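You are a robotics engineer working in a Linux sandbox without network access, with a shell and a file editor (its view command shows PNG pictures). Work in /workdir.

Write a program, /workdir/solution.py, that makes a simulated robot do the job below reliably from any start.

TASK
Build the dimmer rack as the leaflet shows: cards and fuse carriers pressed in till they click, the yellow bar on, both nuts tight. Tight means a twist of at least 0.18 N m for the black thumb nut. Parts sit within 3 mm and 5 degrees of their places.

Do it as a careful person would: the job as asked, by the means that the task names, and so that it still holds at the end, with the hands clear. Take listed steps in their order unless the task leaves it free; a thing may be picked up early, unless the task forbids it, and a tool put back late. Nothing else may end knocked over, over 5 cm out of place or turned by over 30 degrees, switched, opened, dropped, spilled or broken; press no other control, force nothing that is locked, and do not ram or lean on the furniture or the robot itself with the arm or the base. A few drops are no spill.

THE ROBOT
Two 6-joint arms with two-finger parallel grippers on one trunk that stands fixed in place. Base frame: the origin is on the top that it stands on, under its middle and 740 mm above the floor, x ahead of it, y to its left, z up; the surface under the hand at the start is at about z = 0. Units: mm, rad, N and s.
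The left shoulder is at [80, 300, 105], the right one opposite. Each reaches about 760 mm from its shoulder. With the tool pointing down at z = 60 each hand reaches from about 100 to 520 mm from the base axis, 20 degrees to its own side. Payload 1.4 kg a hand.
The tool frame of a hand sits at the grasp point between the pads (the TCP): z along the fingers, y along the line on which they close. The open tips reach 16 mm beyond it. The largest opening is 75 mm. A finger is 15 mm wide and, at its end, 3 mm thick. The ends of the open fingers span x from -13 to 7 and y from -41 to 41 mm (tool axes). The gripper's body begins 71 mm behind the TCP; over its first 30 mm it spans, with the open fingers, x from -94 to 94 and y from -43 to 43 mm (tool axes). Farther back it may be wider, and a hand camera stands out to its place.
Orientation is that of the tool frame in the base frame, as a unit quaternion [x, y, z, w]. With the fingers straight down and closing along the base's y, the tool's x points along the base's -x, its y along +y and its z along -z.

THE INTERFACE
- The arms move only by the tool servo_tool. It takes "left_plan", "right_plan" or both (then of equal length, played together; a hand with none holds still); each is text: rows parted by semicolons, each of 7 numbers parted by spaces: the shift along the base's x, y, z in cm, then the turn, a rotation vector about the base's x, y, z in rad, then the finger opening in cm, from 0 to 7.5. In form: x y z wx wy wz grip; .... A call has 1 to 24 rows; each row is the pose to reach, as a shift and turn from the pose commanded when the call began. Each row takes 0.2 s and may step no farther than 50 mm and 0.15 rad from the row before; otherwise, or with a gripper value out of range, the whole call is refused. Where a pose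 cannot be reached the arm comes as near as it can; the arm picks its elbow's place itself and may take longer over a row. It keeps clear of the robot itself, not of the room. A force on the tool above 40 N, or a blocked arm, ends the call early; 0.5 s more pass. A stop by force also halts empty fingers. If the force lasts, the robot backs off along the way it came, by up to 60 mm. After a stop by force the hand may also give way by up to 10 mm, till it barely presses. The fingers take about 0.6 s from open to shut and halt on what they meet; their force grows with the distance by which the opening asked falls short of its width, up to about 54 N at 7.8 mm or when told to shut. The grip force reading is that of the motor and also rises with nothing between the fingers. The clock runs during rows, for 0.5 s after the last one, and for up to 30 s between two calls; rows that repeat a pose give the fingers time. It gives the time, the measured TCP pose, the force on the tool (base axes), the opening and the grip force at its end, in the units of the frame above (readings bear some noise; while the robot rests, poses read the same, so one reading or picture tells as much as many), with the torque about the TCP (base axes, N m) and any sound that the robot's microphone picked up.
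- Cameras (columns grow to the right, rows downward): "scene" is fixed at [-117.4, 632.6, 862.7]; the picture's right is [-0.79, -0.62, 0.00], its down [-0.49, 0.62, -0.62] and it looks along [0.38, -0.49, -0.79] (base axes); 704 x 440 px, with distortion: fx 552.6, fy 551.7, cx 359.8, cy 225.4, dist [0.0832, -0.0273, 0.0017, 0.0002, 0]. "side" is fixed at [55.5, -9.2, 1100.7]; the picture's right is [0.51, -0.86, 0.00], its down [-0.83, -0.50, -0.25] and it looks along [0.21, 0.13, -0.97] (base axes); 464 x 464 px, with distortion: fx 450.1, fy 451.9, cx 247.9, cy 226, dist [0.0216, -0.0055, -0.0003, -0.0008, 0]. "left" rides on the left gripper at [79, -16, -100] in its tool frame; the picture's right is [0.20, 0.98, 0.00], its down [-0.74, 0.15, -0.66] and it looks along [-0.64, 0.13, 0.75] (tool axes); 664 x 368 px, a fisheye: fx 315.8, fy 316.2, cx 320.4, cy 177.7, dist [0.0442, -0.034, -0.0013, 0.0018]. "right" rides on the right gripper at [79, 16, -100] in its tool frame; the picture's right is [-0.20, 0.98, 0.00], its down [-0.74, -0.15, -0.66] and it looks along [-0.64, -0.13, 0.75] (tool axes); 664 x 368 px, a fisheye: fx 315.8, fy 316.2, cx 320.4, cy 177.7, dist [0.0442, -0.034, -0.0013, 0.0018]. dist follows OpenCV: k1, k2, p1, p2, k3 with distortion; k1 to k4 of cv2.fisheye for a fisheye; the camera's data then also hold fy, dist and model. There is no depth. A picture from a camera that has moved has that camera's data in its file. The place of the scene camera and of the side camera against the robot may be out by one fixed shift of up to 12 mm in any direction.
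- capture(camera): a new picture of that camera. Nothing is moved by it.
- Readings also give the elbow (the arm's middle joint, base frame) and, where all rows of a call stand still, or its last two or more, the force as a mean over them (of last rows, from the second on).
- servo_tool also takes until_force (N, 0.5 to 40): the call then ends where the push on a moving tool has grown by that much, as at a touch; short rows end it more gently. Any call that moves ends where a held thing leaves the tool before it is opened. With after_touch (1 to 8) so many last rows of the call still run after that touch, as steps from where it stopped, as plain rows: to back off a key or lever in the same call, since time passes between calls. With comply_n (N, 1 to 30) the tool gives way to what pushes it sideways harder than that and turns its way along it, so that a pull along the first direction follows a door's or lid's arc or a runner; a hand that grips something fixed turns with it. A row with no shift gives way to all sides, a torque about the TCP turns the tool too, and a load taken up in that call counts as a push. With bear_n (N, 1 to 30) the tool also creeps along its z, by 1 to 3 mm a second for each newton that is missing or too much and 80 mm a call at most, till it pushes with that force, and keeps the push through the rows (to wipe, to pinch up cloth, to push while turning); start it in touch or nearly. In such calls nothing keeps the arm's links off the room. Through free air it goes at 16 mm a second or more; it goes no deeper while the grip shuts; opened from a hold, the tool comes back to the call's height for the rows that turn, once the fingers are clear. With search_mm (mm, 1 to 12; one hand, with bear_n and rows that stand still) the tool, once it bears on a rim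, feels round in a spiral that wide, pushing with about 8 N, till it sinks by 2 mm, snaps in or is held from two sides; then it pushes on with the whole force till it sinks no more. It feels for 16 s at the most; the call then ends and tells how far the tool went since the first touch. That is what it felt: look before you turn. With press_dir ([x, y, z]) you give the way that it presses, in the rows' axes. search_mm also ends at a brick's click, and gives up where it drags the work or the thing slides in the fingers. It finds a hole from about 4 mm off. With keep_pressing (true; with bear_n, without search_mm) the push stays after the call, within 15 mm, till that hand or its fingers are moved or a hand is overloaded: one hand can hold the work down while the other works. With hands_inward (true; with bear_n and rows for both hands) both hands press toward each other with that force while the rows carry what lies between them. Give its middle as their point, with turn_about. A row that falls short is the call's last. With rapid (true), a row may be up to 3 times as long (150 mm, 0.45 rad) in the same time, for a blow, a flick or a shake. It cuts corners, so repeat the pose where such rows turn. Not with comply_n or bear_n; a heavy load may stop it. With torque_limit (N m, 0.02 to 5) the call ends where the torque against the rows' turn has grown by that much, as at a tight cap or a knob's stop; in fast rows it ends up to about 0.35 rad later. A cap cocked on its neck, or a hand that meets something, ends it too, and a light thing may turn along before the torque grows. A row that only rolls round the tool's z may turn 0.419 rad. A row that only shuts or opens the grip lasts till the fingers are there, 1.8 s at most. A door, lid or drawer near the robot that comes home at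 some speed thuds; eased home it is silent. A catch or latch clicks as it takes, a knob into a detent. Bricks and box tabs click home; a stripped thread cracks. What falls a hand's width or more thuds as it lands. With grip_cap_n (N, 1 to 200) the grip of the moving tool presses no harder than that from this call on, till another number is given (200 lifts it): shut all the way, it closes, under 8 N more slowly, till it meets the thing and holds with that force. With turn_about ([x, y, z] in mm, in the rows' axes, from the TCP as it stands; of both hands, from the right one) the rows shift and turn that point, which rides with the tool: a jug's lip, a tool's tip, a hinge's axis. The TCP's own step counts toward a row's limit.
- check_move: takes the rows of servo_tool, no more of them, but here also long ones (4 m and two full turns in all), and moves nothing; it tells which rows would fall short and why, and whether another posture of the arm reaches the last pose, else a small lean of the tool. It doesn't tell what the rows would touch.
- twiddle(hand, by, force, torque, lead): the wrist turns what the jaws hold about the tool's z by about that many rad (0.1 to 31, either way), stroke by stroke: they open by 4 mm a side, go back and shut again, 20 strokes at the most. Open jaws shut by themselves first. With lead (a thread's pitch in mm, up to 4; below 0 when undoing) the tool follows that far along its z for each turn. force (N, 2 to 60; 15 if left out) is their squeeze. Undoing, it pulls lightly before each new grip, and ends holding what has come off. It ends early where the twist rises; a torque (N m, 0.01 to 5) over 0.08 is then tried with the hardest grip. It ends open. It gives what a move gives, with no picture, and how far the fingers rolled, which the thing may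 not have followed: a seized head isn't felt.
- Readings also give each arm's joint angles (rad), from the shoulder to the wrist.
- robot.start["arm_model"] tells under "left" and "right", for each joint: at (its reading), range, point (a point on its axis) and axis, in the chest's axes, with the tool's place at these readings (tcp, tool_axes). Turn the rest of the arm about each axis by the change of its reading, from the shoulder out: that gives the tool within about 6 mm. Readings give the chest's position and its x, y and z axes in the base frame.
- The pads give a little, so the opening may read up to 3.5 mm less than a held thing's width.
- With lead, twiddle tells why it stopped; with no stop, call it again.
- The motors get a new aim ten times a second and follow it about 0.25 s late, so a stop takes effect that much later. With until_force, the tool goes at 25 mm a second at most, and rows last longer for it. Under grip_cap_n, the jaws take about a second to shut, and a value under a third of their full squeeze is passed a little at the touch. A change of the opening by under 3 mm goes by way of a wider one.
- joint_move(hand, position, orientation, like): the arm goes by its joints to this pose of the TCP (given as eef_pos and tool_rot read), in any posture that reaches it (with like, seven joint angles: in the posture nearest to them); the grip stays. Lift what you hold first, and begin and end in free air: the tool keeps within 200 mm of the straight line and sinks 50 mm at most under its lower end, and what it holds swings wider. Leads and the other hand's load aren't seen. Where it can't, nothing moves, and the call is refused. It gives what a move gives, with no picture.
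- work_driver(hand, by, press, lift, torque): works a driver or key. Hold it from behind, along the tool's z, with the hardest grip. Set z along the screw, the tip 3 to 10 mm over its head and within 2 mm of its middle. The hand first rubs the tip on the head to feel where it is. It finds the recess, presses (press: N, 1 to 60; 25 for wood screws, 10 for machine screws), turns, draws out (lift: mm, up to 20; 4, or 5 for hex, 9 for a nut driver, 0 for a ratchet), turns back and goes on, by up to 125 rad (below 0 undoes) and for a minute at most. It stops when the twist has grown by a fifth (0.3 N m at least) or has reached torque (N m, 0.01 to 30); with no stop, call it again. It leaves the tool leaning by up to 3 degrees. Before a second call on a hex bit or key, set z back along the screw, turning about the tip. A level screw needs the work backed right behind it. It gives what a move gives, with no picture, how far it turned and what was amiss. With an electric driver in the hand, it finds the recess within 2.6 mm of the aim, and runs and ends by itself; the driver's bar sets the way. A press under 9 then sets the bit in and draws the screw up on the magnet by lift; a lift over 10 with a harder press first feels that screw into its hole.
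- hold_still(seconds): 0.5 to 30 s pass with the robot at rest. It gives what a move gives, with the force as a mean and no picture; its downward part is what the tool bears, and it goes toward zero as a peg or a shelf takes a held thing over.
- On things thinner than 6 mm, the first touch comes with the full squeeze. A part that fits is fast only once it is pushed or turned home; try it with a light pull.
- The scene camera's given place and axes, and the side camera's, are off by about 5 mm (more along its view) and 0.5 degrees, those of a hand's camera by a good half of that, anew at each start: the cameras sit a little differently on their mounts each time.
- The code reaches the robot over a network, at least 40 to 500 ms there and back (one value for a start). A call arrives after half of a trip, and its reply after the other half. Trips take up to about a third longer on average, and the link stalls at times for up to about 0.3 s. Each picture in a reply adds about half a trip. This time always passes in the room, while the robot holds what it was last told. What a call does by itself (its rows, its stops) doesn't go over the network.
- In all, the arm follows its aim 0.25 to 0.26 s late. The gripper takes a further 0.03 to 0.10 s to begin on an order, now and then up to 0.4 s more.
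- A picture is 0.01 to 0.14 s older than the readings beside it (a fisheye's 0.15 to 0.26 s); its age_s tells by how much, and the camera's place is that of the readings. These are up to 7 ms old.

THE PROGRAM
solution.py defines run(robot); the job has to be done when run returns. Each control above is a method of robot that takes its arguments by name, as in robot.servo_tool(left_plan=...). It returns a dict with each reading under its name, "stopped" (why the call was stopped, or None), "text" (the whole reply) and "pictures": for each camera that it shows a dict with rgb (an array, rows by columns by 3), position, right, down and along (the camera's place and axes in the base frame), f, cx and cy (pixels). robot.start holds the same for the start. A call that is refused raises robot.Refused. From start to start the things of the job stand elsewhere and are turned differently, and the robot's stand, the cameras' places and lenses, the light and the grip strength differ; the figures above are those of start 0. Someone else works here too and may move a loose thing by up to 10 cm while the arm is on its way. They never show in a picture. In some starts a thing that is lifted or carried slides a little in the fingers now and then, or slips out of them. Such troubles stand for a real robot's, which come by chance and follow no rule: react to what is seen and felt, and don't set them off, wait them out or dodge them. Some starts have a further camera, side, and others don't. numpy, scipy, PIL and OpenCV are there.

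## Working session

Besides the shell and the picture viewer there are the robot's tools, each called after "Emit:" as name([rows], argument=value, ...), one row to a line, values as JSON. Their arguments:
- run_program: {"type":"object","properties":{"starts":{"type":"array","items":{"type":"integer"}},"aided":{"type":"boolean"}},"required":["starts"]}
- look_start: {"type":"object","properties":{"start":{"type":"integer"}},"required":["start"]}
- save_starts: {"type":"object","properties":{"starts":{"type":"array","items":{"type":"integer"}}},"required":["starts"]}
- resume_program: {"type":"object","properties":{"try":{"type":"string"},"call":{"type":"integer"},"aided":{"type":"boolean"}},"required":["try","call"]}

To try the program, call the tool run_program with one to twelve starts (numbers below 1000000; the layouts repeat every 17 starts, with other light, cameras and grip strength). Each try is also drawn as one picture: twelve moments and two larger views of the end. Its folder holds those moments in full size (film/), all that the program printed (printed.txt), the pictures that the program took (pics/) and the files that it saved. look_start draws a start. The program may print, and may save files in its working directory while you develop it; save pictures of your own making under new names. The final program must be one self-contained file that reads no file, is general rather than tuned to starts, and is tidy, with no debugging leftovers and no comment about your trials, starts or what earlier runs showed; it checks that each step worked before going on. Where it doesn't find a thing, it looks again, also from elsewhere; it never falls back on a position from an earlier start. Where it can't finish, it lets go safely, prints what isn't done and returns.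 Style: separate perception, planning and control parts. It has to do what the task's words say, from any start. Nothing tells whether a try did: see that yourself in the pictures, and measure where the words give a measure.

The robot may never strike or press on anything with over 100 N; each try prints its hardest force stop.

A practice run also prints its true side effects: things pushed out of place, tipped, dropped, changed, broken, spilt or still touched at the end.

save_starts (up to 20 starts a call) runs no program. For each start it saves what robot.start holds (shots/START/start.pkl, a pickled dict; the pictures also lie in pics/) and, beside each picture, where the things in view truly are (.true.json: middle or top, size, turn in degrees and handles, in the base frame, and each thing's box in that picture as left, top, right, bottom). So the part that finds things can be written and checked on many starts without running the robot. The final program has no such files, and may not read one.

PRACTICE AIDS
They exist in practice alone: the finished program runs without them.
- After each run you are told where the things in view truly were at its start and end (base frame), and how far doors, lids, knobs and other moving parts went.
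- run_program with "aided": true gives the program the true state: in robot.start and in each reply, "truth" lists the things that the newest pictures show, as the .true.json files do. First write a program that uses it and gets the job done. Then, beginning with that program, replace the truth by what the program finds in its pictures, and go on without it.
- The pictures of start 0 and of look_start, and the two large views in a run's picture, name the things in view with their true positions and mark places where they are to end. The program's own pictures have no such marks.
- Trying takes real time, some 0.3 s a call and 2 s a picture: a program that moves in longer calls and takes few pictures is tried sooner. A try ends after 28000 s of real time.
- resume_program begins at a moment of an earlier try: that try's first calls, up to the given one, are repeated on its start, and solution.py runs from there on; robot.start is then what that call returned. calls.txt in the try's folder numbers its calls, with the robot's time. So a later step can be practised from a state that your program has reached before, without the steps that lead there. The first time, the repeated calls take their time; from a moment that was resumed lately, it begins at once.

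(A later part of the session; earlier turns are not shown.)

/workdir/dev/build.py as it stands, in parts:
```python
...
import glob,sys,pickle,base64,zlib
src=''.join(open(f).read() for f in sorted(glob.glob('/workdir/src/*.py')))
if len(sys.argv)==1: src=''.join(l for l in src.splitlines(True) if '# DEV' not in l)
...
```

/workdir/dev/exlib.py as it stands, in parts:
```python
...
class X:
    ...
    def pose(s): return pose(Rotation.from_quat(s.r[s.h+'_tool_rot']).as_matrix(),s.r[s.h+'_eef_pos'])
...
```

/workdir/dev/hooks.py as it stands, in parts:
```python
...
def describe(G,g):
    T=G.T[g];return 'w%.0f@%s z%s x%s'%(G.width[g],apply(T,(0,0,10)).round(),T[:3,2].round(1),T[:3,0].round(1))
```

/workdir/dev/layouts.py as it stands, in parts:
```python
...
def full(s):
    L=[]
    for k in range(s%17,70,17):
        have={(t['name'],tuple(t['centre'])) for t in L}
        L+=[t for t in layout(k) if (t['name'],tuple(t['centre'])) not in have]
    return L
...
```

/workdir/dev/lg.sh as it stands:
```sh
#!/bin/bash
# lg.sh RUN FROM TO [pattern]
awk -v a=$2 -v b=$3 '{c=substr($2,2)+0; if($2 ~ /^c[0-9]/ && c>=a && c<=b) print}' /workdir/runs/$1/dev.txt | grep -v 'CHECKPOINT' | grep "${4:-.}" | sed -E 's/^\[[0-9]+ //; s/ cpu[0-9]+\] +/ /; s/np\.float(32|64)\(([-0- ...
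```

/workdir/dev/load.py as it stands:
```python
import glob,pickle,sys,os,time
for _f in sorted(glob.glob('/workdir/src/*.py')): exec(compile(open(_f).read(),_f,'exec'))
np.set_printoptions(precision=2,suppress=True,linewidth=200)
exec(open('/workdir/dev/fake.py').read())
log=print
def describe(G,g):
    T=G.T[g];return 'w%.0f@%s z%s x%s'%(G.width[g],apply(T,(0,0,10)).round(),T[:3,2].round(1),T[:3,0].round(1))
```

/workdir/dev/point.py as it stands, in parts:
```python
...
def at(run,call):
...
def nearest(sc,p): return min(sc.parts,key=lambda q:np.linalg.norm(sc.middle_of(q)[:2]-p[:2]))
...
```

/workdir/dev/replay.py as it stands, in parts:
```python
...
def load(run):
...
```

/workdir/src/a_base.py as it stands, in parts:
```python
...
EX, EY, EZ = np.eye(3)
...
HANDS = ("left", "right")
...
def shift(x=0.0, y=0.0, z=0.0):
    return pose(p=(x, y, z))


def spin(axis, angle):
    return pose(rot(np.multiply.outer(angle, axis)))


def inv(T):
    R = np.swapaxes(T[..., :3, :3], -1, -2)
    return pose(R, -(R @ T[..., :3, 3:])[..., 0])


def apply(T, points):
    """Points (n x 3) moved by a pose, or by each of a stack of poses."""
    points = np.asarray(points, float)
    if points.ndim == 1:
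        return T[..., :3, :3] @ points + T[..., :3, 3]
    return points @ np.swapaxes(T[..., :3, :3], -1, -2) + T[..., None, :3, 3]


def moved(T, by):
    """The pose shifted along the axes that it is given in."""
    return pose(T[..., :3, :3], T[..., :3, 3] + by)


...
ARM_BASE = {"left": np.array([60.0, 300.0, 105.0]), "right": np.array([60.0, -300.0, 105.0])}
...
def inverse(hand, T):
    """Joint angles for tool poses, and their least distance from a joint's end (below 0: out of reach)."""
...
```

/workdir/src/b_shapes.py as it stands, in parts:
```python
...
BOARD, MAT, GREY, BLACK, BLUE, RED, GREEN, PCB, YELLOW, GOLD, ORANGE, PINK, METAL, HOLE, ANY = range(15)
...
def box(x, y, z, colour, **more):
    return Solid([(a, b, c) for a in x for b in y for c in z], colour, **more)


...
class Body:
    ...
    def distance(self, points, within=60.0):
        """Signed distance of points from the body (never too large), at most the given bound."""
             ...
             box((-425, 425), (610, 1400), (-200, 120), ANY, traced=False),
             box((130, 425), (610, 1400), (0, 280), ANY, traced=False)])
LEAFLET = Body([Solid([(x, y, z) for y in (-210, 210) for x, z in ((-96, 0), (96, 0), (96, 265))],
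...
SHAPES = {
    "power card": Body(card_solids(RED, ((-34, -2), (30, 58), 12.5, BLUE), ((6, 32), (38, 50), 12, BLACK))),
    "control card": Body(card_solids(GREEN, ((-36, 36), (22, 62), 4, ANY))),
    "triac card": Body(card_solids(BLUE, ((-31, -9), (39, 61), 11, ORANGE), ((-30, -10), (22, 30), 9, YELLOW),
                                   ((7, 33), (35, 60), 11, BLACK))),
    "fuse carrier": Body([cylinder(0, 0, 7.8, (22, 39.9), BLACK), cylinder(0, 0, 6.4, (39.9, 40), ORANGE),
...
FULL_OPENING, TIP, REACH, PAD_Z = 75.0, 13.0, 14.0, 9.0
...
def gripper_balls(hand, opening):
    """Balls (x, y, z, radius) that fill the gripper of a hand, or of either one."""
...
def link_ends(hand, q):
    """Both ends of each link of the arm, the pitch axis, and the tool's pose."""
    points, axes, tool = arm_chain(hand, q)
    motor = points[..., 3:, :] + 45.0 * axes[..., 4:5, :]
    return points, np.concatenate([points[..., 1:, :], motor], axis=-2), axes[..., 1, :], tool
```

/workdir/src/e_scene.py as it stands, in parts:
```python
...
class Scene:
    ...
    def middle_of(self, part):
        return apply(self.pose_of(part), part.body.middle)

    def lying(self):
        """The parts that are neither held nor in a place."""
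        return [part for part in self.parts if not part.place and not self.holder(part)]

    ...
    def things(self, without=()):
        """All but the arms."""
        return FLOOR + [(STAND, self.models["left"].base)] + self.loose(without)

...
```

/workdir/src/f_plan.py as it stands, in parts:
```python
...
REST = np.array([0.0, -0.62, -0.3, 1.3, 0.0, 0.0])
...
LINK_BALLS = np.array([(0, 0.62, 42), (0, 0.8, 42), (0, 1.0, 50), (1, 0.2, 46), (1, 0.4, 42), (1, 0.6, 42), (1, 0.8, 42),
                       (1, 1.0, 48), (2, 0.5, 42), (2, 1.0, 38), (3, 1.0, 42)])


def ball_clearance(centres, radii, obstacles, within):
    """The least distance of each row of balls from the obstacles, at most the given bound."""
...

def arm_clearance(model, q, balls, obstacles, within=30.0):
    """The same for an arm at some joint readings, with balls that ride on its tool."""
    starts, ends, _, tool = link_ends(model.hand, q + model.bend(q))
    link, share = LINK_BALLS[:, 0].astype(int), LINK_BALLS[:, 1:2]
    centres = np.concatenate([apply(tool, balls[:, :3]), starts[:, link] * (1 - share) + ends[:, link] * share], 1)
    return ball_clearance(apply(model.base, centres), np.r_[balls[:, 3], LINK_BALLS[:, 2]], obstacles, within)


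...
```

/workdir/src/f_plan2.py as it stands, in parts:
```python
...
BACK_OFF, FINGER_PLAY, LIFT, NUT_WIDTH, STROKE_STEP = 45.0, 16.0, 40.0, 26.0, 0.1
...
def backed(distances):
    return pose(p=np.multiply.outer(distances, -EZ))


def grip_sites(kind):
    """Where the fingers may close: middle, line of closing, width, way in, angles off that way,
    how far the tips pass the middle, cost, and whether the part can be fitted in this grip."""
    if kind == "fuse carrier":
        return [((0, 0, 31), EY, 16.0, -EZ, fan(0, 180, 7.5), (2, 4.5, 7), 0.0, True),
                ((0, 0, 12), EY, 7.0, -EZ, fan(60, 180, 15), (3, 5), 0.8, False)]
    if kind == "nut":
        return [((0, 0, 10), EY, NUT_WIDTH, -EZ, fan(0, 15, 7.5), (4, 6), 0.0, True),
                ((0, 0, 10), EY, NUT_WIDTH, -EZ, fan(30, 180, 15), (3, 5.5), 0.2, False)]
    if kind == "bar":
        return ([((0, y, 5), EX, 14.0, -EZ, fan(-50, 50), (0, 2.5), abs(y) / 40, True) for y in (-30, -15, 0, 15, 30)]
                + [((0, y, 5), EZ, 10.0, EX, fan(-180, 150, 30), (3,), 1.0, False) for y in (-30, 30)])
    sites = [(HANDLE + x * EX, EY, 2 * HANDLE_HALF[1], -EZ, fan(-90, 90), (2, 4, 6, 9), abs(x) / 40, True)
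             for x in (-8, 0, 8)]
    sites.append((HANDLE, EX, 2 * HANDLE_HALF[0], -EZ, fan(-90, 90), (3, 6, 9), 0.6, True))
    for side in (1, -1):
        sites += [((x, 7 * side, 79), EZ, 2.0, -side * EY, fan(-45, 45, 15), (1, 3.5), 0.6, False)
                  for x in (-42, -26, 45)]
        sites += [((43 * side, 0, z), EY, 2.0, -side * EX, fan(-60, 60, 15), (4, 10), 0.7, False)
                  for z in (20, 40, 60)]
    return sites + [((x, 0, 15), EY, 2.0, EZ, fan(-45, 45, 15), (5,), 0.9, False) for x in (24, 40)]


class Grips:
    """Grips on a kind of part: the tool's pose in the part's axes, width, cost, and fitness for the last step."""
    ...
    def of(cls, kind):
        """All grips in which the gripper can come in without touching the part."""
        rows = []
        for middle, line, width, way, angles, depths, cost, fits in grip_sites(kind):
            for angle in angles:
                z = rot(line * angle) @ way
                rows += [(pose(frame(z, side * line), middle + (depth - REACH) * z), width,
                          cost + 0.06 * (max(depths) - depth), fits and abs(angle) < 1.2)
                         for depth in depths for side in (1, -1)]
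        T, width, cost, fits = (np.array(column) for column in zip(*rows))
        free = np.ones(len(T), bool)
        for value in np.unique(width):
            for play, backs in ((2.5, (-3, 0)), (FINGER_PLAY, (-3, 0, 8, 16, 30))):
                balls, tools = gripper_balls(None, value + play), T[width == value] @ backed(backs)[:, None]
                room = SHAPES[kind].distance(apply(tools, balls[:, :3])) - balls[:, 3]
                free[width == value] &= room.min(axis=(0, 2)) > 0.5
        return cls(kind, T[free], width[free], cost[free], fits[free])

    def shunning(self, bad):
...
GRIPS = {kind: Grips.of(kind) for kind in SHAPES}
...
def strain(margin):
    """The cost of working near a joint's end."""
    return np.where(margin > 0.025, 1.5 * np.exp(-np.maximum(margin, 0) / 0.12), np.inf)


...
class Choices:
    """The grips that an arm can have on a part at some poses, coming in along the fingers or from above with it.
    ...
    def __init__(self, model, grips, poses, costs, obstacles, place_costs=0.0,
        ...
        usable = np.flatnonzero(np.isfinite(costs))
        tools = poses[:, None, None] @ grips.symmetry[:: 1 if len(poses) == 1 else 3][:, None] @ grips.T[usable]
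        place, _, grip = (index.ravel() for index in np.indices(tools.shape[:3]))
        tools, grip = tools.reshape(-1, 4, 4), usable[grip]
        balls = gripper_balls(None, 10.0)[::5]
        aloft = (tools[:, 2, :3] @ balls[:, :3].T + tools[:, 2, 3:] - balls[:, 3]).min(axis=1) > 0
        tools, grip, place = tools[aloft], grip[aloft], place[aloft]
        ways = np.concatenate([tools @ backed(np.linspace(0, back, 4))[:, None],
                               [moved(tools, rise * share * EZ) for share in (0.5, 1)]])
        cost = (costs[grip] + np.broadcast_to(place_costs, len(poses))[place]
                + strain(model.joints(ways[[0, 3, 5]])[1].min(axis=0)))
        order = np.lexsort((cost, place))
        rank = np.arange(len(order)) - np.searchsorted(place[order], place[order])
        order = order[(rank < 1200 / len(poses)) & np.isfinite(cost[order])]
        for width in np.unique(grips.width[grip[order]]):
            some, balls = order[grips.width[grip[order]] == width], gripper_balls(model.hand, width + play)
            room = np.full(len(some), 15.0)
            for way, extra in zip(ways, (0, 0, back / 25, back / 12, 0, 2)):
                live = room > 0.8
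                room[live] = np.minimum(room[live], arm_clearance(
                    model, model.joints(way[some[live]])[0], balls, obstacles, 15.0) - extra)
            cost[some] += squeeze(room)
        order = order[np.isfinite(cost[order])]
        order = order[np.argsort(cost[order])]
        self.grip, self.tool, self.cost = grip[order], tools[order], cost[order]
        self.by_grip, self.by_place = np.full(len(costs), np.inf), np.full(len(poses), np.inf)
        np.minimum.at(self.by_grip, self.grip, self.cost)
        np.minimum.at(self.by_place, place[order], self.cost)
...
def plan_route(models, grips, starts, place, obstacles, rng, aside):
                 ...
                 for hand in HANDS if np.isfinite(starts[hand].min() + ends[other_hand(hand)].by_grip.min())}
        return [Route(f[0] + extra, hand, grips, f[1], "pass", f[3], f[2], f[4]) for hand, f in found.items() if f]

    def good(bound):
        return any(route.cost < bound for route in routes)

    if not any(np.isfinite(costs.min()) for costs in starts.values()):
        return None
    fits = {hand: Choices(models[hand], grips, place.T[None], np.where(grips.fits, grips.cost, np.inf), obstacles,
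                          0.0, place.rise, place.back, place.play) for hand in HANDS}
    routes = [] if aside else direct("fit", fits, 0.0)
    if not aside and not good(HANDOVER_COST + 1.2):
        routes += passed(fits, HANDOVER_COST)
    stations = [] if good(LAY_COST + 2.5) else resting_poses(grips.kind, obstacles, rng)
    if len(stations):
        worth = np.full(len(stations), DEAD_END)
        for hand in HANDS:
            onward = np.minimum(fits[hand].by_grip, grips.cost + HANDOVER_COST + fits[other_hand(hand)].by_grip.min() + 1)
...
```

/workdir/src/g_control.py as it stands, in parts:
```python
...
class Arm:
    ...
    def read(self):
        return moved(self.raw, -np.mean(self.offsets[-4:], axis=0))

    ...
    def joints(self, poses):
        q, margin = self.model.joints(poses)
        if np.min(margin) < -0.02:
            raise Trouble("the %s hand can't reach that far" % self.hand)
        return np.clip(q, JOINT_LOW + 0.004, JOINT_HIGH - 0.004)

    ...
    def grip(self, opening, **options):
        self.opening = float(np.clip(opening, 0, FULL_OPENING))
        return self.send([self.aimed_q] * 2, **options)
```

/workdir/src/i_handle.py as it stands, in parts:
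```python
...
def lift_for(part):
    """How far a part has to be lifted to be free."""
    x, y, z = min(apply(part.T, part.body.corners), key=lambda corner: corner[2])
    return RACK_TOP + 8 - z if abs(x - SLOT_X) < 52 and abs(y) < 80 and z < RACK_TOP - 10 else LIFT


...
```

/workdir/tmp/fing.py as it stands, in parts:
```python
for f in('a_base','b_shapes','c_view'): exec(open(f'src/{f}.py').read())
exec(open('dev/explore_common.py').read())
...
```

View /workdir/tmp/a.png

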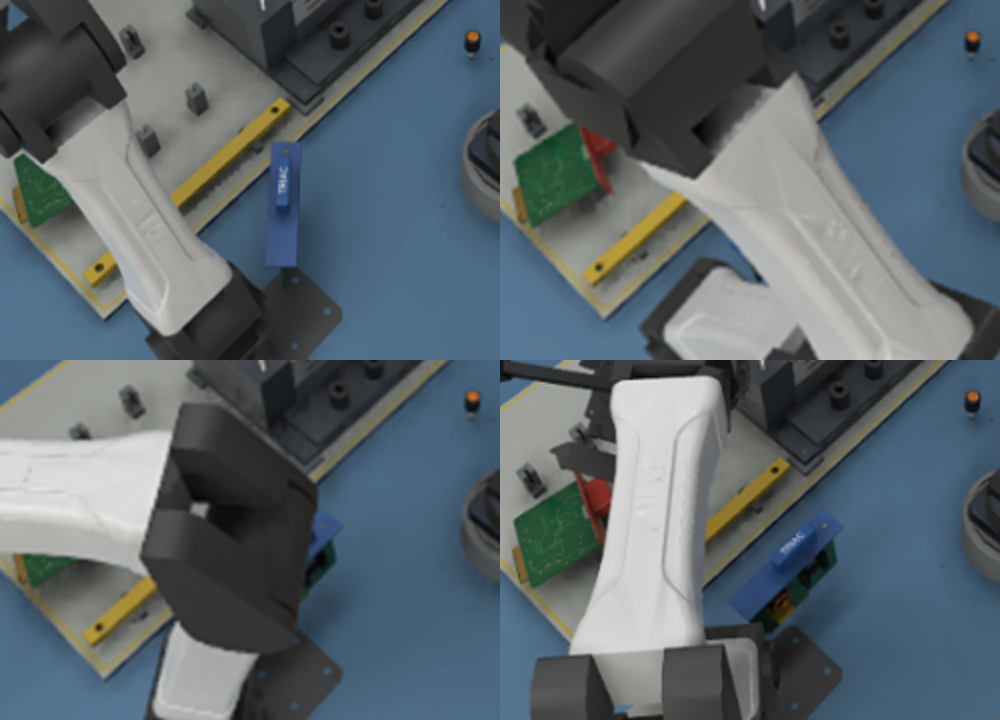

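```bash
cd /workdir && cat > tmp/e2.py <<'E'
exec(open('/workdir/dev/load.py').read())
import json
D=pickle.load(open('runs/007_start14/dev.pkl','rb'))
for k,(n,kw,r) in enumerate(D['calls'][:24]):
    T=pose(Rotation.from_quat(r['left_tool_rot']).as_matrix(),r['left_eef_pos']) if 'left_tool_rot' in r else None
    print(k,n,list(kw)[0],None if T is None else inverse('left',T)[0],[(x['centre'],x.get('yaw'),x.get('tilt')) for x in r.get('truth') or [] if 'triac' in x['name']][:1])
for s in range(17):
    out={}
    for c in('scene','side','left','right'):
        try: J=json.load(open(f'shots/{s}/pics/000_{c}.true.json'))
        except Exception: continue
        J=J if isinstance(J,list) else next(v for v in J.values() if isinstance(v,list))
        for x in J:
            if any(w in x['name'] for w in('card','fuse c','thumb','bar')) and 'centre' in x:
                p=np.array(x['centre'])
                if min(np.hypot(p[0]-60,abs(p[1])-300),np.hypot(*p[:2]))<170: out[tuple(p)]=(x['name'][:5],x['centre'],x.get('yaw'),x.get('tilt'))
    print(s,list(out.values()))
E
python3 tmp/e2.py | cut -c1-330
```

```text
0 servo_tool left_plan [-0.02 -0.61 -0.31  1.3   0.02 -0.01] [([107.0, 190.0, 61.0], -136.0, 3)]
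1 servo_tool right_plan [-0.01 -0.61 -0.31  1.3   0.02 -0.01] [([107.0, 190.0, 61.0], -136.0, 3)]
2 servo_tool left_plan [-0.71 -0.28  0.25  1.43  0.78  1.15] [([108.0, 191.0, 61.0], -136.0, 3)]
3 capture camera None [([108.0, 191.0, 61.0], -136.0, 3)]
4 servo_tool left_plan [-0.49 -0.17  0.1   0.9   0.06  1.93] [([108.0, 191.0, 61.0], -136.0, 4)]
5 capture camera None [([108.0, 191.0, 61.0], -136.0, 4)]
6 servo_tool left_plan [-0.93  0.01 -0.12  1.05 -0.1  -1.37] [([108.0, 191.0, 61.0], -136.0, 4)]
7 servo_tool left_plan [-0.96  0.02 -0.12  1.06 -0.12 -1.58] [([108.0, 191.0, 61.0], -136.0, 4)]
8 capture camera None [([108.0, 191.0, 61.0], -136.0, 4)]
9 servo_tool left_plan [ 0.06 -0.62 -0.29  1.29 -0.05  0.02] [([109.0, 191.0, 61.0], -136.0, 5)]
10 servo_tool right_plan [ 0.06 -0.62 -0.29  1.29 -0.05  0.02] [([104.0, 189.0, 61.0], -171.0, 5)]
11 capture camera None [([104.0, 189.0, 61.0], -171.0, 5)]
12 servo_tool right_plan [ 0.06 -0.62 -0.29  1.29 -0.05  0.02] [([103.0, 188.0, 61.0], -173.0, 5)]
13 capture camera None [([103.0, 188.0, 61.0], -174.0, 5)]
14 servo_tool right_plan [ 0.06 -0.62 -0.29  1.29 -0.05  0.02] [([103.0, 188.0, 61.0], -176.0, 4)]
15 servo_tool right_plan [ 0.06 -0.62 -0.29  1.29 -0.05  0.02] [([102.0, 188.0, 61.0], -176.0, 4)]
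16 capture camera None [([102.0, 188.0, 61.0], -176.0, 4)]
17 servo_tool right_plan [ 0.06 -0.62 -0.29  1.29 -0.05  0.02] [([102.0, 188.0, 61.0], -178.0, 4)]
18 servo_tool left_plan [ 0.6  -0.25  0.34  1.16 -0.23  1.88] [([102.0, 188.0, 61.0], -179.0, 4)]
19 capture camera None [([102.0, 188.0, 61.0], -179.0, 4)]
20 servo_tool left_plan [-0.72 -0.53  0.68  1.03  0.48  1.9 ] [([101.0, 188.0, 61.0], -180.0, 4)]
0 [('fuse ', [158.0, -37.0, 20.0], 29.0, 0)]
1 [('triac', [189.0, -405.0, 16.0], 29.0, 84), ('fuse ', [209.0, -357.0, 8.0], 21.0, 90)]
2 []
3 [('power', [198.0, 279.0, 24.0], 134.0, 63), ('contr', [162.0, -250.0, 9.0], -178.0, 81), ('fuse ', [221.0, -346.0, 20.0], 154.0, 0)]
4 [('fuse ', [148.0, -286.0, 8.0], -113.0, 90), ('fuse ', [195.0, -214.0, 20.0], 90.0, 0)]
5 [('fuse ', [195.0, -277.0, 20.0], -143.0, 0)]
6 [('contr', [129.0, -75.0, 9.0], -122.0, 81), ('fuse ', [171.0, -239.0, 20.0], -4.0, 0), ('black', [218.0, -242.0, 11.0], 179.0, 48)]
7 []
8 [('locki', [205.0, 367.0, 23.0], -90.0, 0), ('fuse ', [149.0, -46.0, 8.0], -96.0, 90), ('black', [104.0, 12.0, 8.0], -100.0, 0), ('black', [96.0, -45.0, 8.0], -146.0, 0)]
9 []
10 [('contr', [197.0, -286.0, 25.0], -1.0, 79)]
11 [('contr', [146.0, -242.0, 9.0], -156.0, 81), ('fuse ', [176.0, -358.0, 20.0], -104.0, 180)]
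12 [('triac', [125.0, -65.0, 12.0], -179.0, 87), ('black', [159.0, -250.0, 8.0], -143.0, 0)]
13 [('triac', [169.0, -13.0, 12.0], -93.0, 87), ('fuse ', [207.0, -227.0, 20.0], -123.0, 0), ('black', [114.0, -214.0, 8.0], 6.0, 0)]
14 [('locki', [205.0, 217.0, 23.0], -90.0, 0), ('triac', [107.0, 190.0, 61.0], -136.0, 2), ('fuse ', [114.0, -74.0, 20.0], 43.0, 0), ('fuse ', [126.0, -212.0, 20.0], 148.0, 0), ('black', [164.0, -343.0, 11.0], -42.0, 49), ('black', [179.0, -215.0, 16.0], -143.0, 0)]
15 [('fuse ', [174.0, -296.0, 20.0], -114.0, 0)]
16 [('fuse ', [207.0, -232.0, 20.0], -172.0, 0), ('black', [225.0, -327.0, 9.0], -152.0, 9)]
```

```bash
cd /workdir && cat > tmp/ed.py <<'E'
def sub(f,a,b,n=1):
    f='/workdir/src/'+f+'.py';s=open(f).read();assert s.count(a)==n,(f,s.count(a),a[:60]);open(f,'w').write(s.replace(a,b))
E
cat > tmp/p1.py <<'E'
exec(open('/workdir/tmp/ed.py').read())
sub('b_shapes','''             box((130, 425), (610, 1400), (0, 280), ANY, traced=False)])''','''             box((130, 425), (610, 1400), (0, 280), ANY, traced=False),
             box((-1200, -495), (-600, -470), (-200, 1500), ANY, traced=False)])''')
sub('f_plan','''                       (1, 1.0, 48), (2, 0.5, 42), (2, 1.0, 38), (3, 1.0, 42)])
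''','''                       (1, 1.0, 48), (2, 0.5, 42), (2, 1.0, 38), (3, 1.0, 42)])
GUARD_BALLS = np.array([(0, 37, 4, 20), (0, -37, 4, 20), (-10, 43, -55, 31), (-10, -43, -55, 31), (-50, 0, -66, 70),
                        (-44, 0, -130, 30), (79, -18, -112, 25)])
''')
sub('f_plan','''def arm_clearance(model, q, balls, obstacles, within=30.0):
    """The same for an arm at some joint readings, with balls that ride on its tool."""
''','''def guard_clearance(hand, q):
    """How far a hand is from where the robot halts it to guard the arm's foot, its upper arm and the stand."""
    starts, ends, _, tool = link_ends(hand, q)
    foot, mirror = ARM_BASE[hand] * (1, 1, 0), (1, np.sign(ARM_BASE[hand][1]), 1)
    centres = np.concatenate([apply(tool, GUARD_BALLS[:, :3] * mirror), ends[:, 1:3]], axis=1)
    rods = [(foot + (14, -86, 44), foot + (14, 86, 44), 16), (foot + 76 * EZ, foot + 95 * EZ, 48),
            (starts[:, :1], ends[:, :1], 36), (30 * EX, 400 * EZ - 153 * EX, 25)]
    room = np.inf
    for a, b, radius in rods:
        share = np.clip(((centres - a) * (b - a)).sum(axis=-1) / ((b - a) ** 2).sum(axis=-1), 0, 1)
        room = np.minimum(room, np.linalg.norm(centres - a - share[..., None] * (b - a), axis=-1) - radius)
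    return (room - np.r_[GUARD_BALLS[:, 3], 58, 35]).min(axis=1)


def arm_clearance(model, q, balls, obstacles, within=30.0):
    """The least distance from the obstacles for an arm at some joint readings, with balls that ride on its tool."""
''')
sub('f_plan','''    return ball_clearance(apply(model.base, centres), np.r_[balls[:, 3], LINK_BALLS[:, 2]], obstacles, within)
''','''    room = ball_clearance(apply(model.base, centres), np.r_[balls[:, 3], LINK_BALLS[:, 2]], obstacles, within)
    return np.minimum(room, 3 * (guard_clearance(model.hand, q) - 4))
''')
sub('f_plan2','''        T, width, cost, fits = (np.array(column) for column in zip(*rows))
        free = np.ones(len(T), bool)
        for value in np.unique(width):
            for play, backs in ((2.5, (-3, 0)), (FINGER_PLAY, (-3, 0, 8, 16, 30))):
                balls, tools = gripper_balls(None, value + play), T[width == value] @ backed(backs)[:, None]
                room = SHAPES[kind].distance(apply(tools, balls[:, :3])) - balls[:, 3]
                free[width == value] &= room.min(axis=(0, 2)) > 0.5
        return cls(kind, T[free], width[free], cost[free], fits[free])
''','''        grips = cls(kind, *(np.array(column) for column in zip(*rows)))
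        grips.cost += 0.8 * ~grips.clear(2.5, pose(p=[(4, 0, 3), (-4, 0, 3), (0, 0, 5)]))
        return grips.some(grips.clear(2.5, pose(p=[(0, 0, 3), (2, 0, 1), (-2, 0, 1)])) & grips.clear(FINGER_PLAY, WAY_IN))

    def some(self, which):
        return Grips(self.kind, self.T[which], self.width[which], self.cost[which], self.fits[which])

    def clear(self, play, offsets):
        """In which grips the fingers miss the part when they are so much wider than it and at some offsets."""
        free = np.ones(len(self.T), bool)
        for width in np.unique(self.width):
            balls, tools = gripper_balls(None, width + play), self.T[self.width == width] @ offsets[:, None]
            room = SHAPES[self.kind].distance(apply(tools, balls[:, :3])) - balls[:, 3]
            free[self.width == width] = room.min(axis=(0, 2)) > 0.5
        return free

    def askew(self, angle):
        """These grips with the fingers coming in askew, so that the part lines up with them only as they close."""
        turn = shift(z=PAD_Z) @ spin(EX, angle) @ shift(z=-PAD_Z)
        grips = Grips(self.kind, self.T @ turn, self.width, self.cost + 4 * abs(angle), self.fits)
        grips.cost[~grips.clear(FINGER_PLAY, WAY_IN) | ((self.width + 10) * abs(angle) > 11.5)] = np.inf
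        return grips
''')
sub('f_plan2','''def grip_sites(kind):''','''WAY_IN = backed((-3, 0, 8, 16, 30))


def grip_sites(kind):''')
sub('f_plan2','''                               [moved(tools, rise * share * EZ) for share in (0.5, 1)]])
        cost = (costs[grip] + np.broadcast_to(place_costs, len(poses))[place]
                + strain(model.joints(ways[[0, 3, 5]])[1].min(axis=0)))''','''                               [moved(tools, rise * share * EZ) for share in (0, 0.12, 0.5, 1)]])
        cost = (costs[grip] + np.broadcast_to(place_costs, len(poses))[place]
                + strain(model.joints(ways[[0, 3, -1]])[1].min(axis=0)))''')
sub('f_plan2','''            some, balls = order[grips.width[grip[order]] == width], gripper_balls(model.hand, width + play)
            room = np.full(len(some), 15.0)
            for way, extra in zip(ways, (0, 0, back / 25, back / 12, 0, 2)):
                live = room > 0.8
''','''            some = order[grips.width[grip[order]] == width]
            room = np.full(len(some), 15.0)
            for way, gap, extra in zip(ways, width + np.repeat([play, -1.0], 4), (0, 0, back / 25, back / 12, 0, 0, 0, 2)):
                live, balls = room > 0.8, gripper_balls(model.hand, gap)
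''')
sub('f_plan2','''    fits = {hand: Choices(models[hand], grips, place.T[None], np.where(grips.fits, grips.cost, np.inf), obstacles,
                          0.0, place.rise, place.back, place.play) for hand in HANDS}''','''    fit_costs = np.where(grips.fits, grips.cost + 1.2 * np.arccos(-grips.T[:, 2, 2].clip(-1, 1)) ** 4, np.inf)
    fits = {hand: Choices(models[hand], grips, place.T[None], fit_costs, obstacles,
                          0.0, place.rise, place.back, place.play) for hand in HANDS}''')
E
python3 tmp/p1.py && cat > tmp/t1.py <<'E'
exec(open('/workdir/dev/point.py').read())
print({k:len(g.T) for k,g in GRIPS.items()},guard_clearance('left',REST[None]))
for run,call,p in (('020_start2',9999,(141,215)),('020_start6',9999,(137,227)),('020_start9',9999,(76,-246)),('020_start10',60,(197,-286)),('020_start11',60,(146,-242))):
    job,sc,D=at(run,call if call<9999 else 60)
    w=apply(sc.models['left'].stand,np.r_[p,0.]);part=nearest(sc,w);print(run,part.kind,apply(inv(sc.models['left'].stand),sc.middle_of(part)).round(),part.T[:3,2].round(2))
    for a in (0,.2,-.2,.4,-.4):
        g=GRIPS[part.kind].askew(a);s=''
        for h in HANDS:
            c=Choices(sc.models[h],g,part.T[None],g.cost,sc.things([part]),rise=lift_for(part))
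            s+=' %s n%d'%(h,len(c.cost))+(' %.1f %s'%(c.cost[0],describe(g,c.grip[0])[:34]) if len(c.cost) else '')
        print('  ',a,np.isfinite(g.cost).sum(),s)
E
time python3 tmp/t1.py
```

```text
{'power card': 371, 'control card': 255, 'triac card': 370, 'fuse carrier': 167, 'nut': 56, 'bar': 206} [122.03]
020_start2 bar [264. 262.  23.] [-0.06  0.    1.  ]
   0 206  left n236 0.1 w14@[0. 0. 6.] z[ 0.  0. -1.] x[0. right n4 1.8 w14@[ 0. 31.  6.] z[ 0.  -0.5 -0.9
   0.2 202  left n218 0.9 w14@[0. 0. 7.] z[ 0.2  0.  -1. ] x right n24 1.0 w14@[-0.  1.  6.] z[-0.2 -0.6 -0.8
   -0.2 202  left n246 0.9 w14@[-0.  0.  7.] z[-0.2  0.  -1.  right n0
   0.4 196  left n200 2.0 w14@[-0.  0.  9.] z[-0.4  0.  -0.9 right n32 2.0 w14@[ 0. -3.  8.] z[ 0.4  0.6 -0.7
   -0.4 196  left n230 1.9 w14@[-0.  0.  9.] z[-0.4  0.  -0.9 right n0
020_start6 bar [251. 265.  24.] [-0. -0.  1.]
   0 206  left n224 0.1 w14@[0. 0. 6.] z[ 0.  -0.2 -1. ] x right n20 0.1 w14@[ 0. -1.  6.] z[ 0.   0.6 -0.8
   0.2 202  left n204 0.9 w14@[-0.  0.  7.] z[-0.2  0.  -1.  right n40 0.9 w14@[-0.  1.  6.] z[-0.2 -0.6 -0.8
   -0.2 202  left n170 0.9 w14@[-0.  0.  7.] z[-0.2  0.  -1.  right n0
   0.4 196  left n164 1.9 w14@[-0.  0.  7.] z[-0.4  0.  -0.9 right n40 1.9 w14@[ 0. -1.  6.] z[ 0.4  0.7 -0.6
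   -0.4 196  left n152 1.8 w14@[0. 0. 7.] z[ 0.4  0.  -0.9] x right n0
020_start9 triac card [ 237. -192.   35.] [ 0.93 -0.2   0.31]
   0 370  left n0 right n19 1.6 w2@[45. 10. 79.] z[ 0. -1.  0.] x[
   0.2 214  left n4 2.4 w2@[37. -0. 22.] z[-0.9 -0.2  0.3] right n9 2.4 w2@[-26.  10.  79.] z[ 0.  -1.  -0
   -0.2 212  left n5 1.8 w2@[39. -0. 24.] z[-0.7 -0.2  0.7] right n12 2.4 w2@[44. 10. 79.] z[ 0.3 -0.9 -0.2]
   0.4 110  left n4 2.9 w2@[37. -0. 22.] z[-0.9 -0.4  0.2] right n5 3.3 w2@[-26.  10.  79.] z[ 0.  -0.9 -0
   -0.4 107  left n12 2.3 w2@[37. -0. 22.] z[-0.9 -0.4  0.2] right n7 3.3 w2@[45. 10. 79.] z[ 0.  -0.9 -0.4]Traceback (most recent call last):
  File "/workdir/tmp/t1.py", line 4, in <module>
    job,sc,D=at(run,call if call<9999 else 60)
             ~~^^^^^^^^^^^^^^^^^^^^^^^^^^^^^^^
  File "<string>", line 5, in at
ValueError: max() iterable argument is empty

real	0m5.569s
user	0m7.865s
sys	0m0.668s
```

```bash
cd /workdir && for s in 2 4 5 6 9 10 11; do echo == $s; W=120 dev/lg.sh 020_start$s 0 9999 TROUBLE | awk '{k=$0; sub(/^c[0-9]+ v[0-9]+/,"",k); if(k!=p) print; p=k}' | head -12; done
```

```text
== 2
c269 v80 TROUBLE there is no way to get a triac card to its place
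== 4
c110 v35 TROUBLE the fingers didn't get the power card
c170 v53 TROUBLE the triac card has slipped out
c238 v76 TROUBLE the triac card isn't where it was
c316 v100 TROUBLE the fuse carrier isn't where it was
c342 v109 TROUBLE the fuse carrier has slipped out
c364 v117 TROUBLE the fingers didn't get the fuse carrier
== 5
c93 v34 TROUBLE a fuse carrier is nowhere to be seen
c123 v41 TROUBLE the control card has slid in the fingers
c145 v49 TROUBLE there is no free way for the left arm
c161 v53 TROUBLE the power card has slid in the fingers
c314 v99 TROUBLE the triac card in slot 4 doesn't go in
c553 v165 TROUBLE a fuse carrier is nowhere to be seen
c605 v185 TROUBLE the fuse carrier doesn't sit in the hand as it did
c617 v190 TROUBLE the fuse carrier has slid in the fingers
== 6
c100 v31 TROUBLE there is no way to get a power card to its place
c179 v62 TROUBLE the fingers didn't get the triac card
c270 v91 TROUBLE the triac card isn't where it was
c350 v117 TROUBLE the fuse carrier has slid in the fingers
c607 v174 TROUBLE the fingers didn't get the nut
== 9
c61 v19 TROUBLE the power card has slipped out
== 10
c89 v34 TROUBLE a fuse carrier is nowhere to be seen
c110 v35 TROUBLE the fingers didn't get the control card
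c159 v43 TROUBLE the right hand can't reach that far
c241 v61 TROUBLE there is no free way for the left arm
c532 v145 TROUBLE the fuse carrier isn't where it was
== 11
c62 v19 TROUBLE the fingers didn't get the control card
c70 v22 TROUBLE the right arm was stopped on its way
c90 v26 TROUBLE the fingers didn't get the control card
c433 v107 TROUBLE the fingers didn't get the triac card
```

```bash
cd /workdir && cat > tmp/t1.py <<'E'
exec(open('/workdir/dev/point.py').read())
for run,call,p in (('020_start2',269,(141,215)),('020_start6',100,(137,227)),('020_start9',75,(76,-246)),('020_start10',100,(197,-286)),('020_start11',60,(146,-242))):
    job,sc,D=at(run,call)
    w=apply(sc.models['left'].stand,np.r_[p,0.]);part=nearest(sc,w);print(run,part.kind,apply(inv(sc.models['left'].stand),sc.middle_of(part)).round(),part.T[:3,2].round(2))
    for a in (0,.2,-.2,.4,-.4):
        g=GRIPS[part.kind].askew(a);s=''
        for h in HANDS:
            c=Choices(sc.models[h],g,part.T[None],g.cost,sc.things([part]),rise=lift_for(part))
            s+=' %s n%d'%(h,len(c.cost))+(' %.1f %s'%(c.cost[0],describe(g,c.grip[0])[:38]) if len(c.cost) else '')
        print('  ',a,np.isfinite(g.cost).sum(),s)
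E
time python3 tmp/t1.py; W=170 dev/lg.sh 020_start9 61 200 'found\|route\|TROUBLE' | head
```

```text
020_start2 bar [264. 262.  23.] [-0.06  0.    1.  ]
   0 206  left n238 0.1 w14@[0. 0. 6.] z[ 0.  0. -1.] x[0. 1.  right n20 0.1 w14@[0. 1. 6.] z[ 0.  -0.6 -0.8] x[ 0.
   0.2 202  left n218 0.9 w14@[0. 0. 7.] z[ 0.2  0.  -1. ] x[ 0. right n40 1.0 w14@[ 0. -1.  6.] z[ 0.2  0.6 -0.8] x[
   -0.2 202  left n254 0.9 w14@[-0.  0.  7.] z[-0.2  0.  -1. ] x[ right n0
   0.4 196  left n206 2.0 w14@[-0.  0.  9.] z[-0.4  0.  -0.9] x[ right n44 2.0 w14@[ 0. -3.  8.] z[ 0.4  0.6 -0.7] x[
   -0.4 196  left n240 1.9 w14@[-0.  0.  9.] z[-0.4  0.  -0.9] x[ right n0
020_start6 bar [251. 265.  24.] [-0. -0.  1.]
   0 206  left n224 0.1 w14@[0. 0. 6.] z[ 0.  -0.2 -1. ] x[ 0. right n20 0.1 w14@[0. 1. 6.] z[ 0.  -0.6 -0.8] x[ 0.
   0.2 202  left n206 0.9 w14@[-0.  0.  7.] z[-0.2  0.  -1. ] x[ right n40 0.9 w14@[-0.  1.  6.] z[-0.2 -0.6 -0.8] x[
   -0.2 202  left n170 0.9 w14@[-0.  0.  7.] z[-0.2  0.  -1. ] x[ right n0
   0.4 196  left n158 1.9 w14@[-0.  0.  7.] z[-0.4  0.  -0.9] x[ right n40 1.9 w14@[ 0. -1.  6.] z[ 0.4  0.7 -0.6] x[
   -0.4 196  left n152 1.8 w14@[0. 0. 7.] z[ 0.4  0.  -0.9] x[0.  right n0
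020_start9 triac card [ 237. -192.   35.] [ 0.93 -0.2   0.31]
   0 370  left n0 right n19 1.6 w2@[45. 10. 79.] z[ 0. -1.  0.] x[-1. 
   0.2 214  left n4 2.4 w2@[37. -0. 22.] z[-0.9 -0.2  0.3] x[0 right n9 2.4 w2@[-26.  10.  79.] z[ 0.  -1.  -0.2] 
   -0.2 212  left n5 1.8 w2@[39. -0. 24.] z[-0.7 -0.2  0.7] x[- right n12 2.4 w2@[44. 10. 79.] z[ 0.3 -0.9 -0.2] x[-
   0.4 110  left n4 2.9 w2@[37. -0. 22.] z[-0.9 -0.4  0.2] x[0 right n5 3.3 w2@[-26.  10.  79.] z[ 0.  -0.9 -0.4] 
   -0.4 107  left n13 2.3 w2@[37. -0. 22.] z[-0.9 -0.4  0.2] x[- right n7 3.3 w2@[45. 10. 79.] z[ 0.  -0.9 -0.4] x[-
020_start10 control card [ 194. -285.   25.] [0.5  0.84 0.2 ]
   0 255  left n1 1.8 w43@[10.  1. 91.] z[ 0.  -0.8 -0.6] x[ right n7 1.6 w2@[-42.  10.  79.] z[ 0. -1.  0.] x[1
   0.2 111  left n0 right n6 2.5 w2@[-41.  10.  79.] z[-0.3 -0.9 -0.2] 
   -0.2 111  left n0 right n1 3.1 w2@[-42.  10.  79.] z[ 0.  -1.  -0.2] 
   0.4 33  left n1 3.2 w2@[46. 10. 79.] z[-0.2 -0.9 -0.4] x[  right n7 3.4 w2@[-42.  10.  79.] z[ 0.  -0.9 -0.4] 
   -0.4 33  left n0 right n4 3.5 w2@[-41.  10.  79.] z[-0.2 -0.9 -0.4] 
020_start11 control card [ 130. -241.    9.] [-0.9  -0.4   0.16]
   0 255  left n0 right n0
   0.2 111  left n0 right n0
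   -0.2 111  left n0 right n0
   0.4 33  left n0 right n0
   -0.4 33  left n0 right n0
c61 v19 TROUBLE the power card has slipped out
c68 v22 route power card [-259.55 216.88 13.43] pick left pass the power card in slot 1 cost 3.1 w2@[-43. 10. 79.] z[ 0.3 -1. 0. ] x[-1. -0.3 0. ] w11@[10. 0. 90.] z[ 0.6
c75 v24 route power card [-259.29 219.26 49.77] held left pass the power card in slot 1 cost 2.2 w2@[-42. 10. 79.] z[ 0.3 -1. -0. ] x[-1. -0.3 -0. ] w11@[10. 0. 90.] z[ 0
c87 v27 route power card [ 36.31 87.05 261.31] held right fit the power card in slot 1 cost 0.2 w11@[10. -0. 90.] z[ 0.6 -0. -0.8] x[-0.8 -0. -0.6] False [-20.56 59.91 11
c110 v35 route nut [ 47.41 -325.45 15.4 ] pick right lay nut 1 cost 3.7 w26@[ 0. 0. 10.] z[-0.1 0. -1. ] x[ 1. 0. -0.1] False [-247.8 9.85 19.91]
c121 v37 route nut [ 46.81 -324.01 50.69] held right lay nut 1 cost 3.4 w26@[0. 0. 8.] z[ 0.1 0.1 -1. ] x[-0.5 -0.9 -0.1] False [-225.28 20.39 17.93]
c129 v39 route fuse carrier [ 27.16 -179.31 28.3 ] pick right lay fuse carrier 1 cost 13.9 w16@[ 2. 0. 32.] z[-0.8 0. -0.6] x[ 0.6 0. -0.8] False [-246.97 -457.98 17.4 ]
c139 v41 route fuse carrier [ 25.27 -180.44 62.87] held right fit fuse carrier 3 cost 0.8 w16@[-1. -0. 33.] z[ 0.8 0.2 -0.6] x[-0.6 -0.2 -0.8] False [-116.2 -57.57 69.43]
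c160 v47 route triac card [-136.99 48.68 39.58] pick left lay the triac card in slot 2 cost 5.2 w43@[10. -2. 89.] z[ 0. -0.9 -0.3] x[ 0. 0.3 -0.9] False [-266.47 194.89 2
c169 v49 route triac card [-138.76 50.74 71.58] held left lay the triac card in slot 2 cost 5.4 w43@[11. -3. 89.] z[ 0. -0.9 -0.3] x[ 0. 0.3 -0.9] False [-254.26 288.67 2
real	0m5.984s
user	0m9.296s
sys	0m0.340s
```

```bash
cd /workdir && cat > tmp/t1.py <<'E'
exec(open('/workdir/dev/point.py').read())
for run,call,kind in (('020_start2',269,'triac'),('020_start6',100,'power'),('020_start9',110,'control'),('020_start11',60,'control')):
    job,sc,D=at(run,call)
    for part in sc.lying():
      if kind in part.kind:
        print(run,part.kind,apply(inv(sc.models['left'].stand),sc.middle_of(part)).round(),sc.middle_of(part).round(),part.T[:3,2].round(2),part.T[:3,1].round(2))
        for a in (0,.2,-.2,.4,-.4):
            g=GRIPS[part.kind].askew(a);s=''
            for h in HANDS:
                c=Choices(sc.models[h],g,part.T[None],g.cost,sc.things([part]),rise=lift_for(part))
                s+=' %s n%d'%(h,len(c.cost))+(' %.1f %s'%(c.cost[0],describe(g,c.grip[0])[:38]) if len(c.cost) else '')
            print('  ',a,np.isfinite(g.cost).sum(),s)
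E
time python3 tmp/t1.py
```

```text
020_start2 triac card [525. 228.  19.] [141. 215.  19.] [ 1.    0.05 -0.02] [ 0.02 -0.03  1.  ]
   0 370  left n0 right n0
   0.2 214  left n0 right n0
   -0.2 212  left n0 right n0
   0.4 110  left n0 right n0
   -0.4 107  left n0 right n0
020_start6 power card [509. 241.  22.] [137. 227.  22.] [ 0.94 -0.11 -0.32] [ 0.32 -0.04  0.95]
   0 371  left n0 right n0
   0.2 217  left n0 right n0
   -0.2 212  left n0 right n0
   0.4 111  left n0 right n0
   -0.4 108  left n4 3.7 w2@[39. -0. 24.] z[-0.7 -0.4  0.7] x[- right n0
020_start9 control card [ 462. -337.   35.] [  76. -246.   35.] [-0.65  0.74  0.19] [-0.39 -0.11 -0.91]
   0 255  left n0 right n0
   0.2 111  left n0 right n0
   -0.2 111  left n0 right n5 2.9 w11@[ 0.  0. 91.] z[ 0.8  0.2 -0.5] x[
   0.4 33  left n0 right n3 3.6 w2@[-43. -10.  79.] z[ 0.2  0.9 -0.4] 
   -0.4 33  left n0 right n1 4.0 w11@[ 0.  0. 91.] z[ 0.9  0.4 -0.3] x[
020_start11 control card [ 130. -241.    9.] [-230.  -58.    9.] [-0.9  -0.4   0.16] [0.14 0.07 0.99]
   0 255  left n0 right n0
   0.2 111  left n0 right n0
   -0.2 111  left n0 right n0
   0.4 33  left n0 right n0
   -0.4 33  left n0 right n0
real	0m3.570s
user	0m5.847s
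sys	0m0.344s
```

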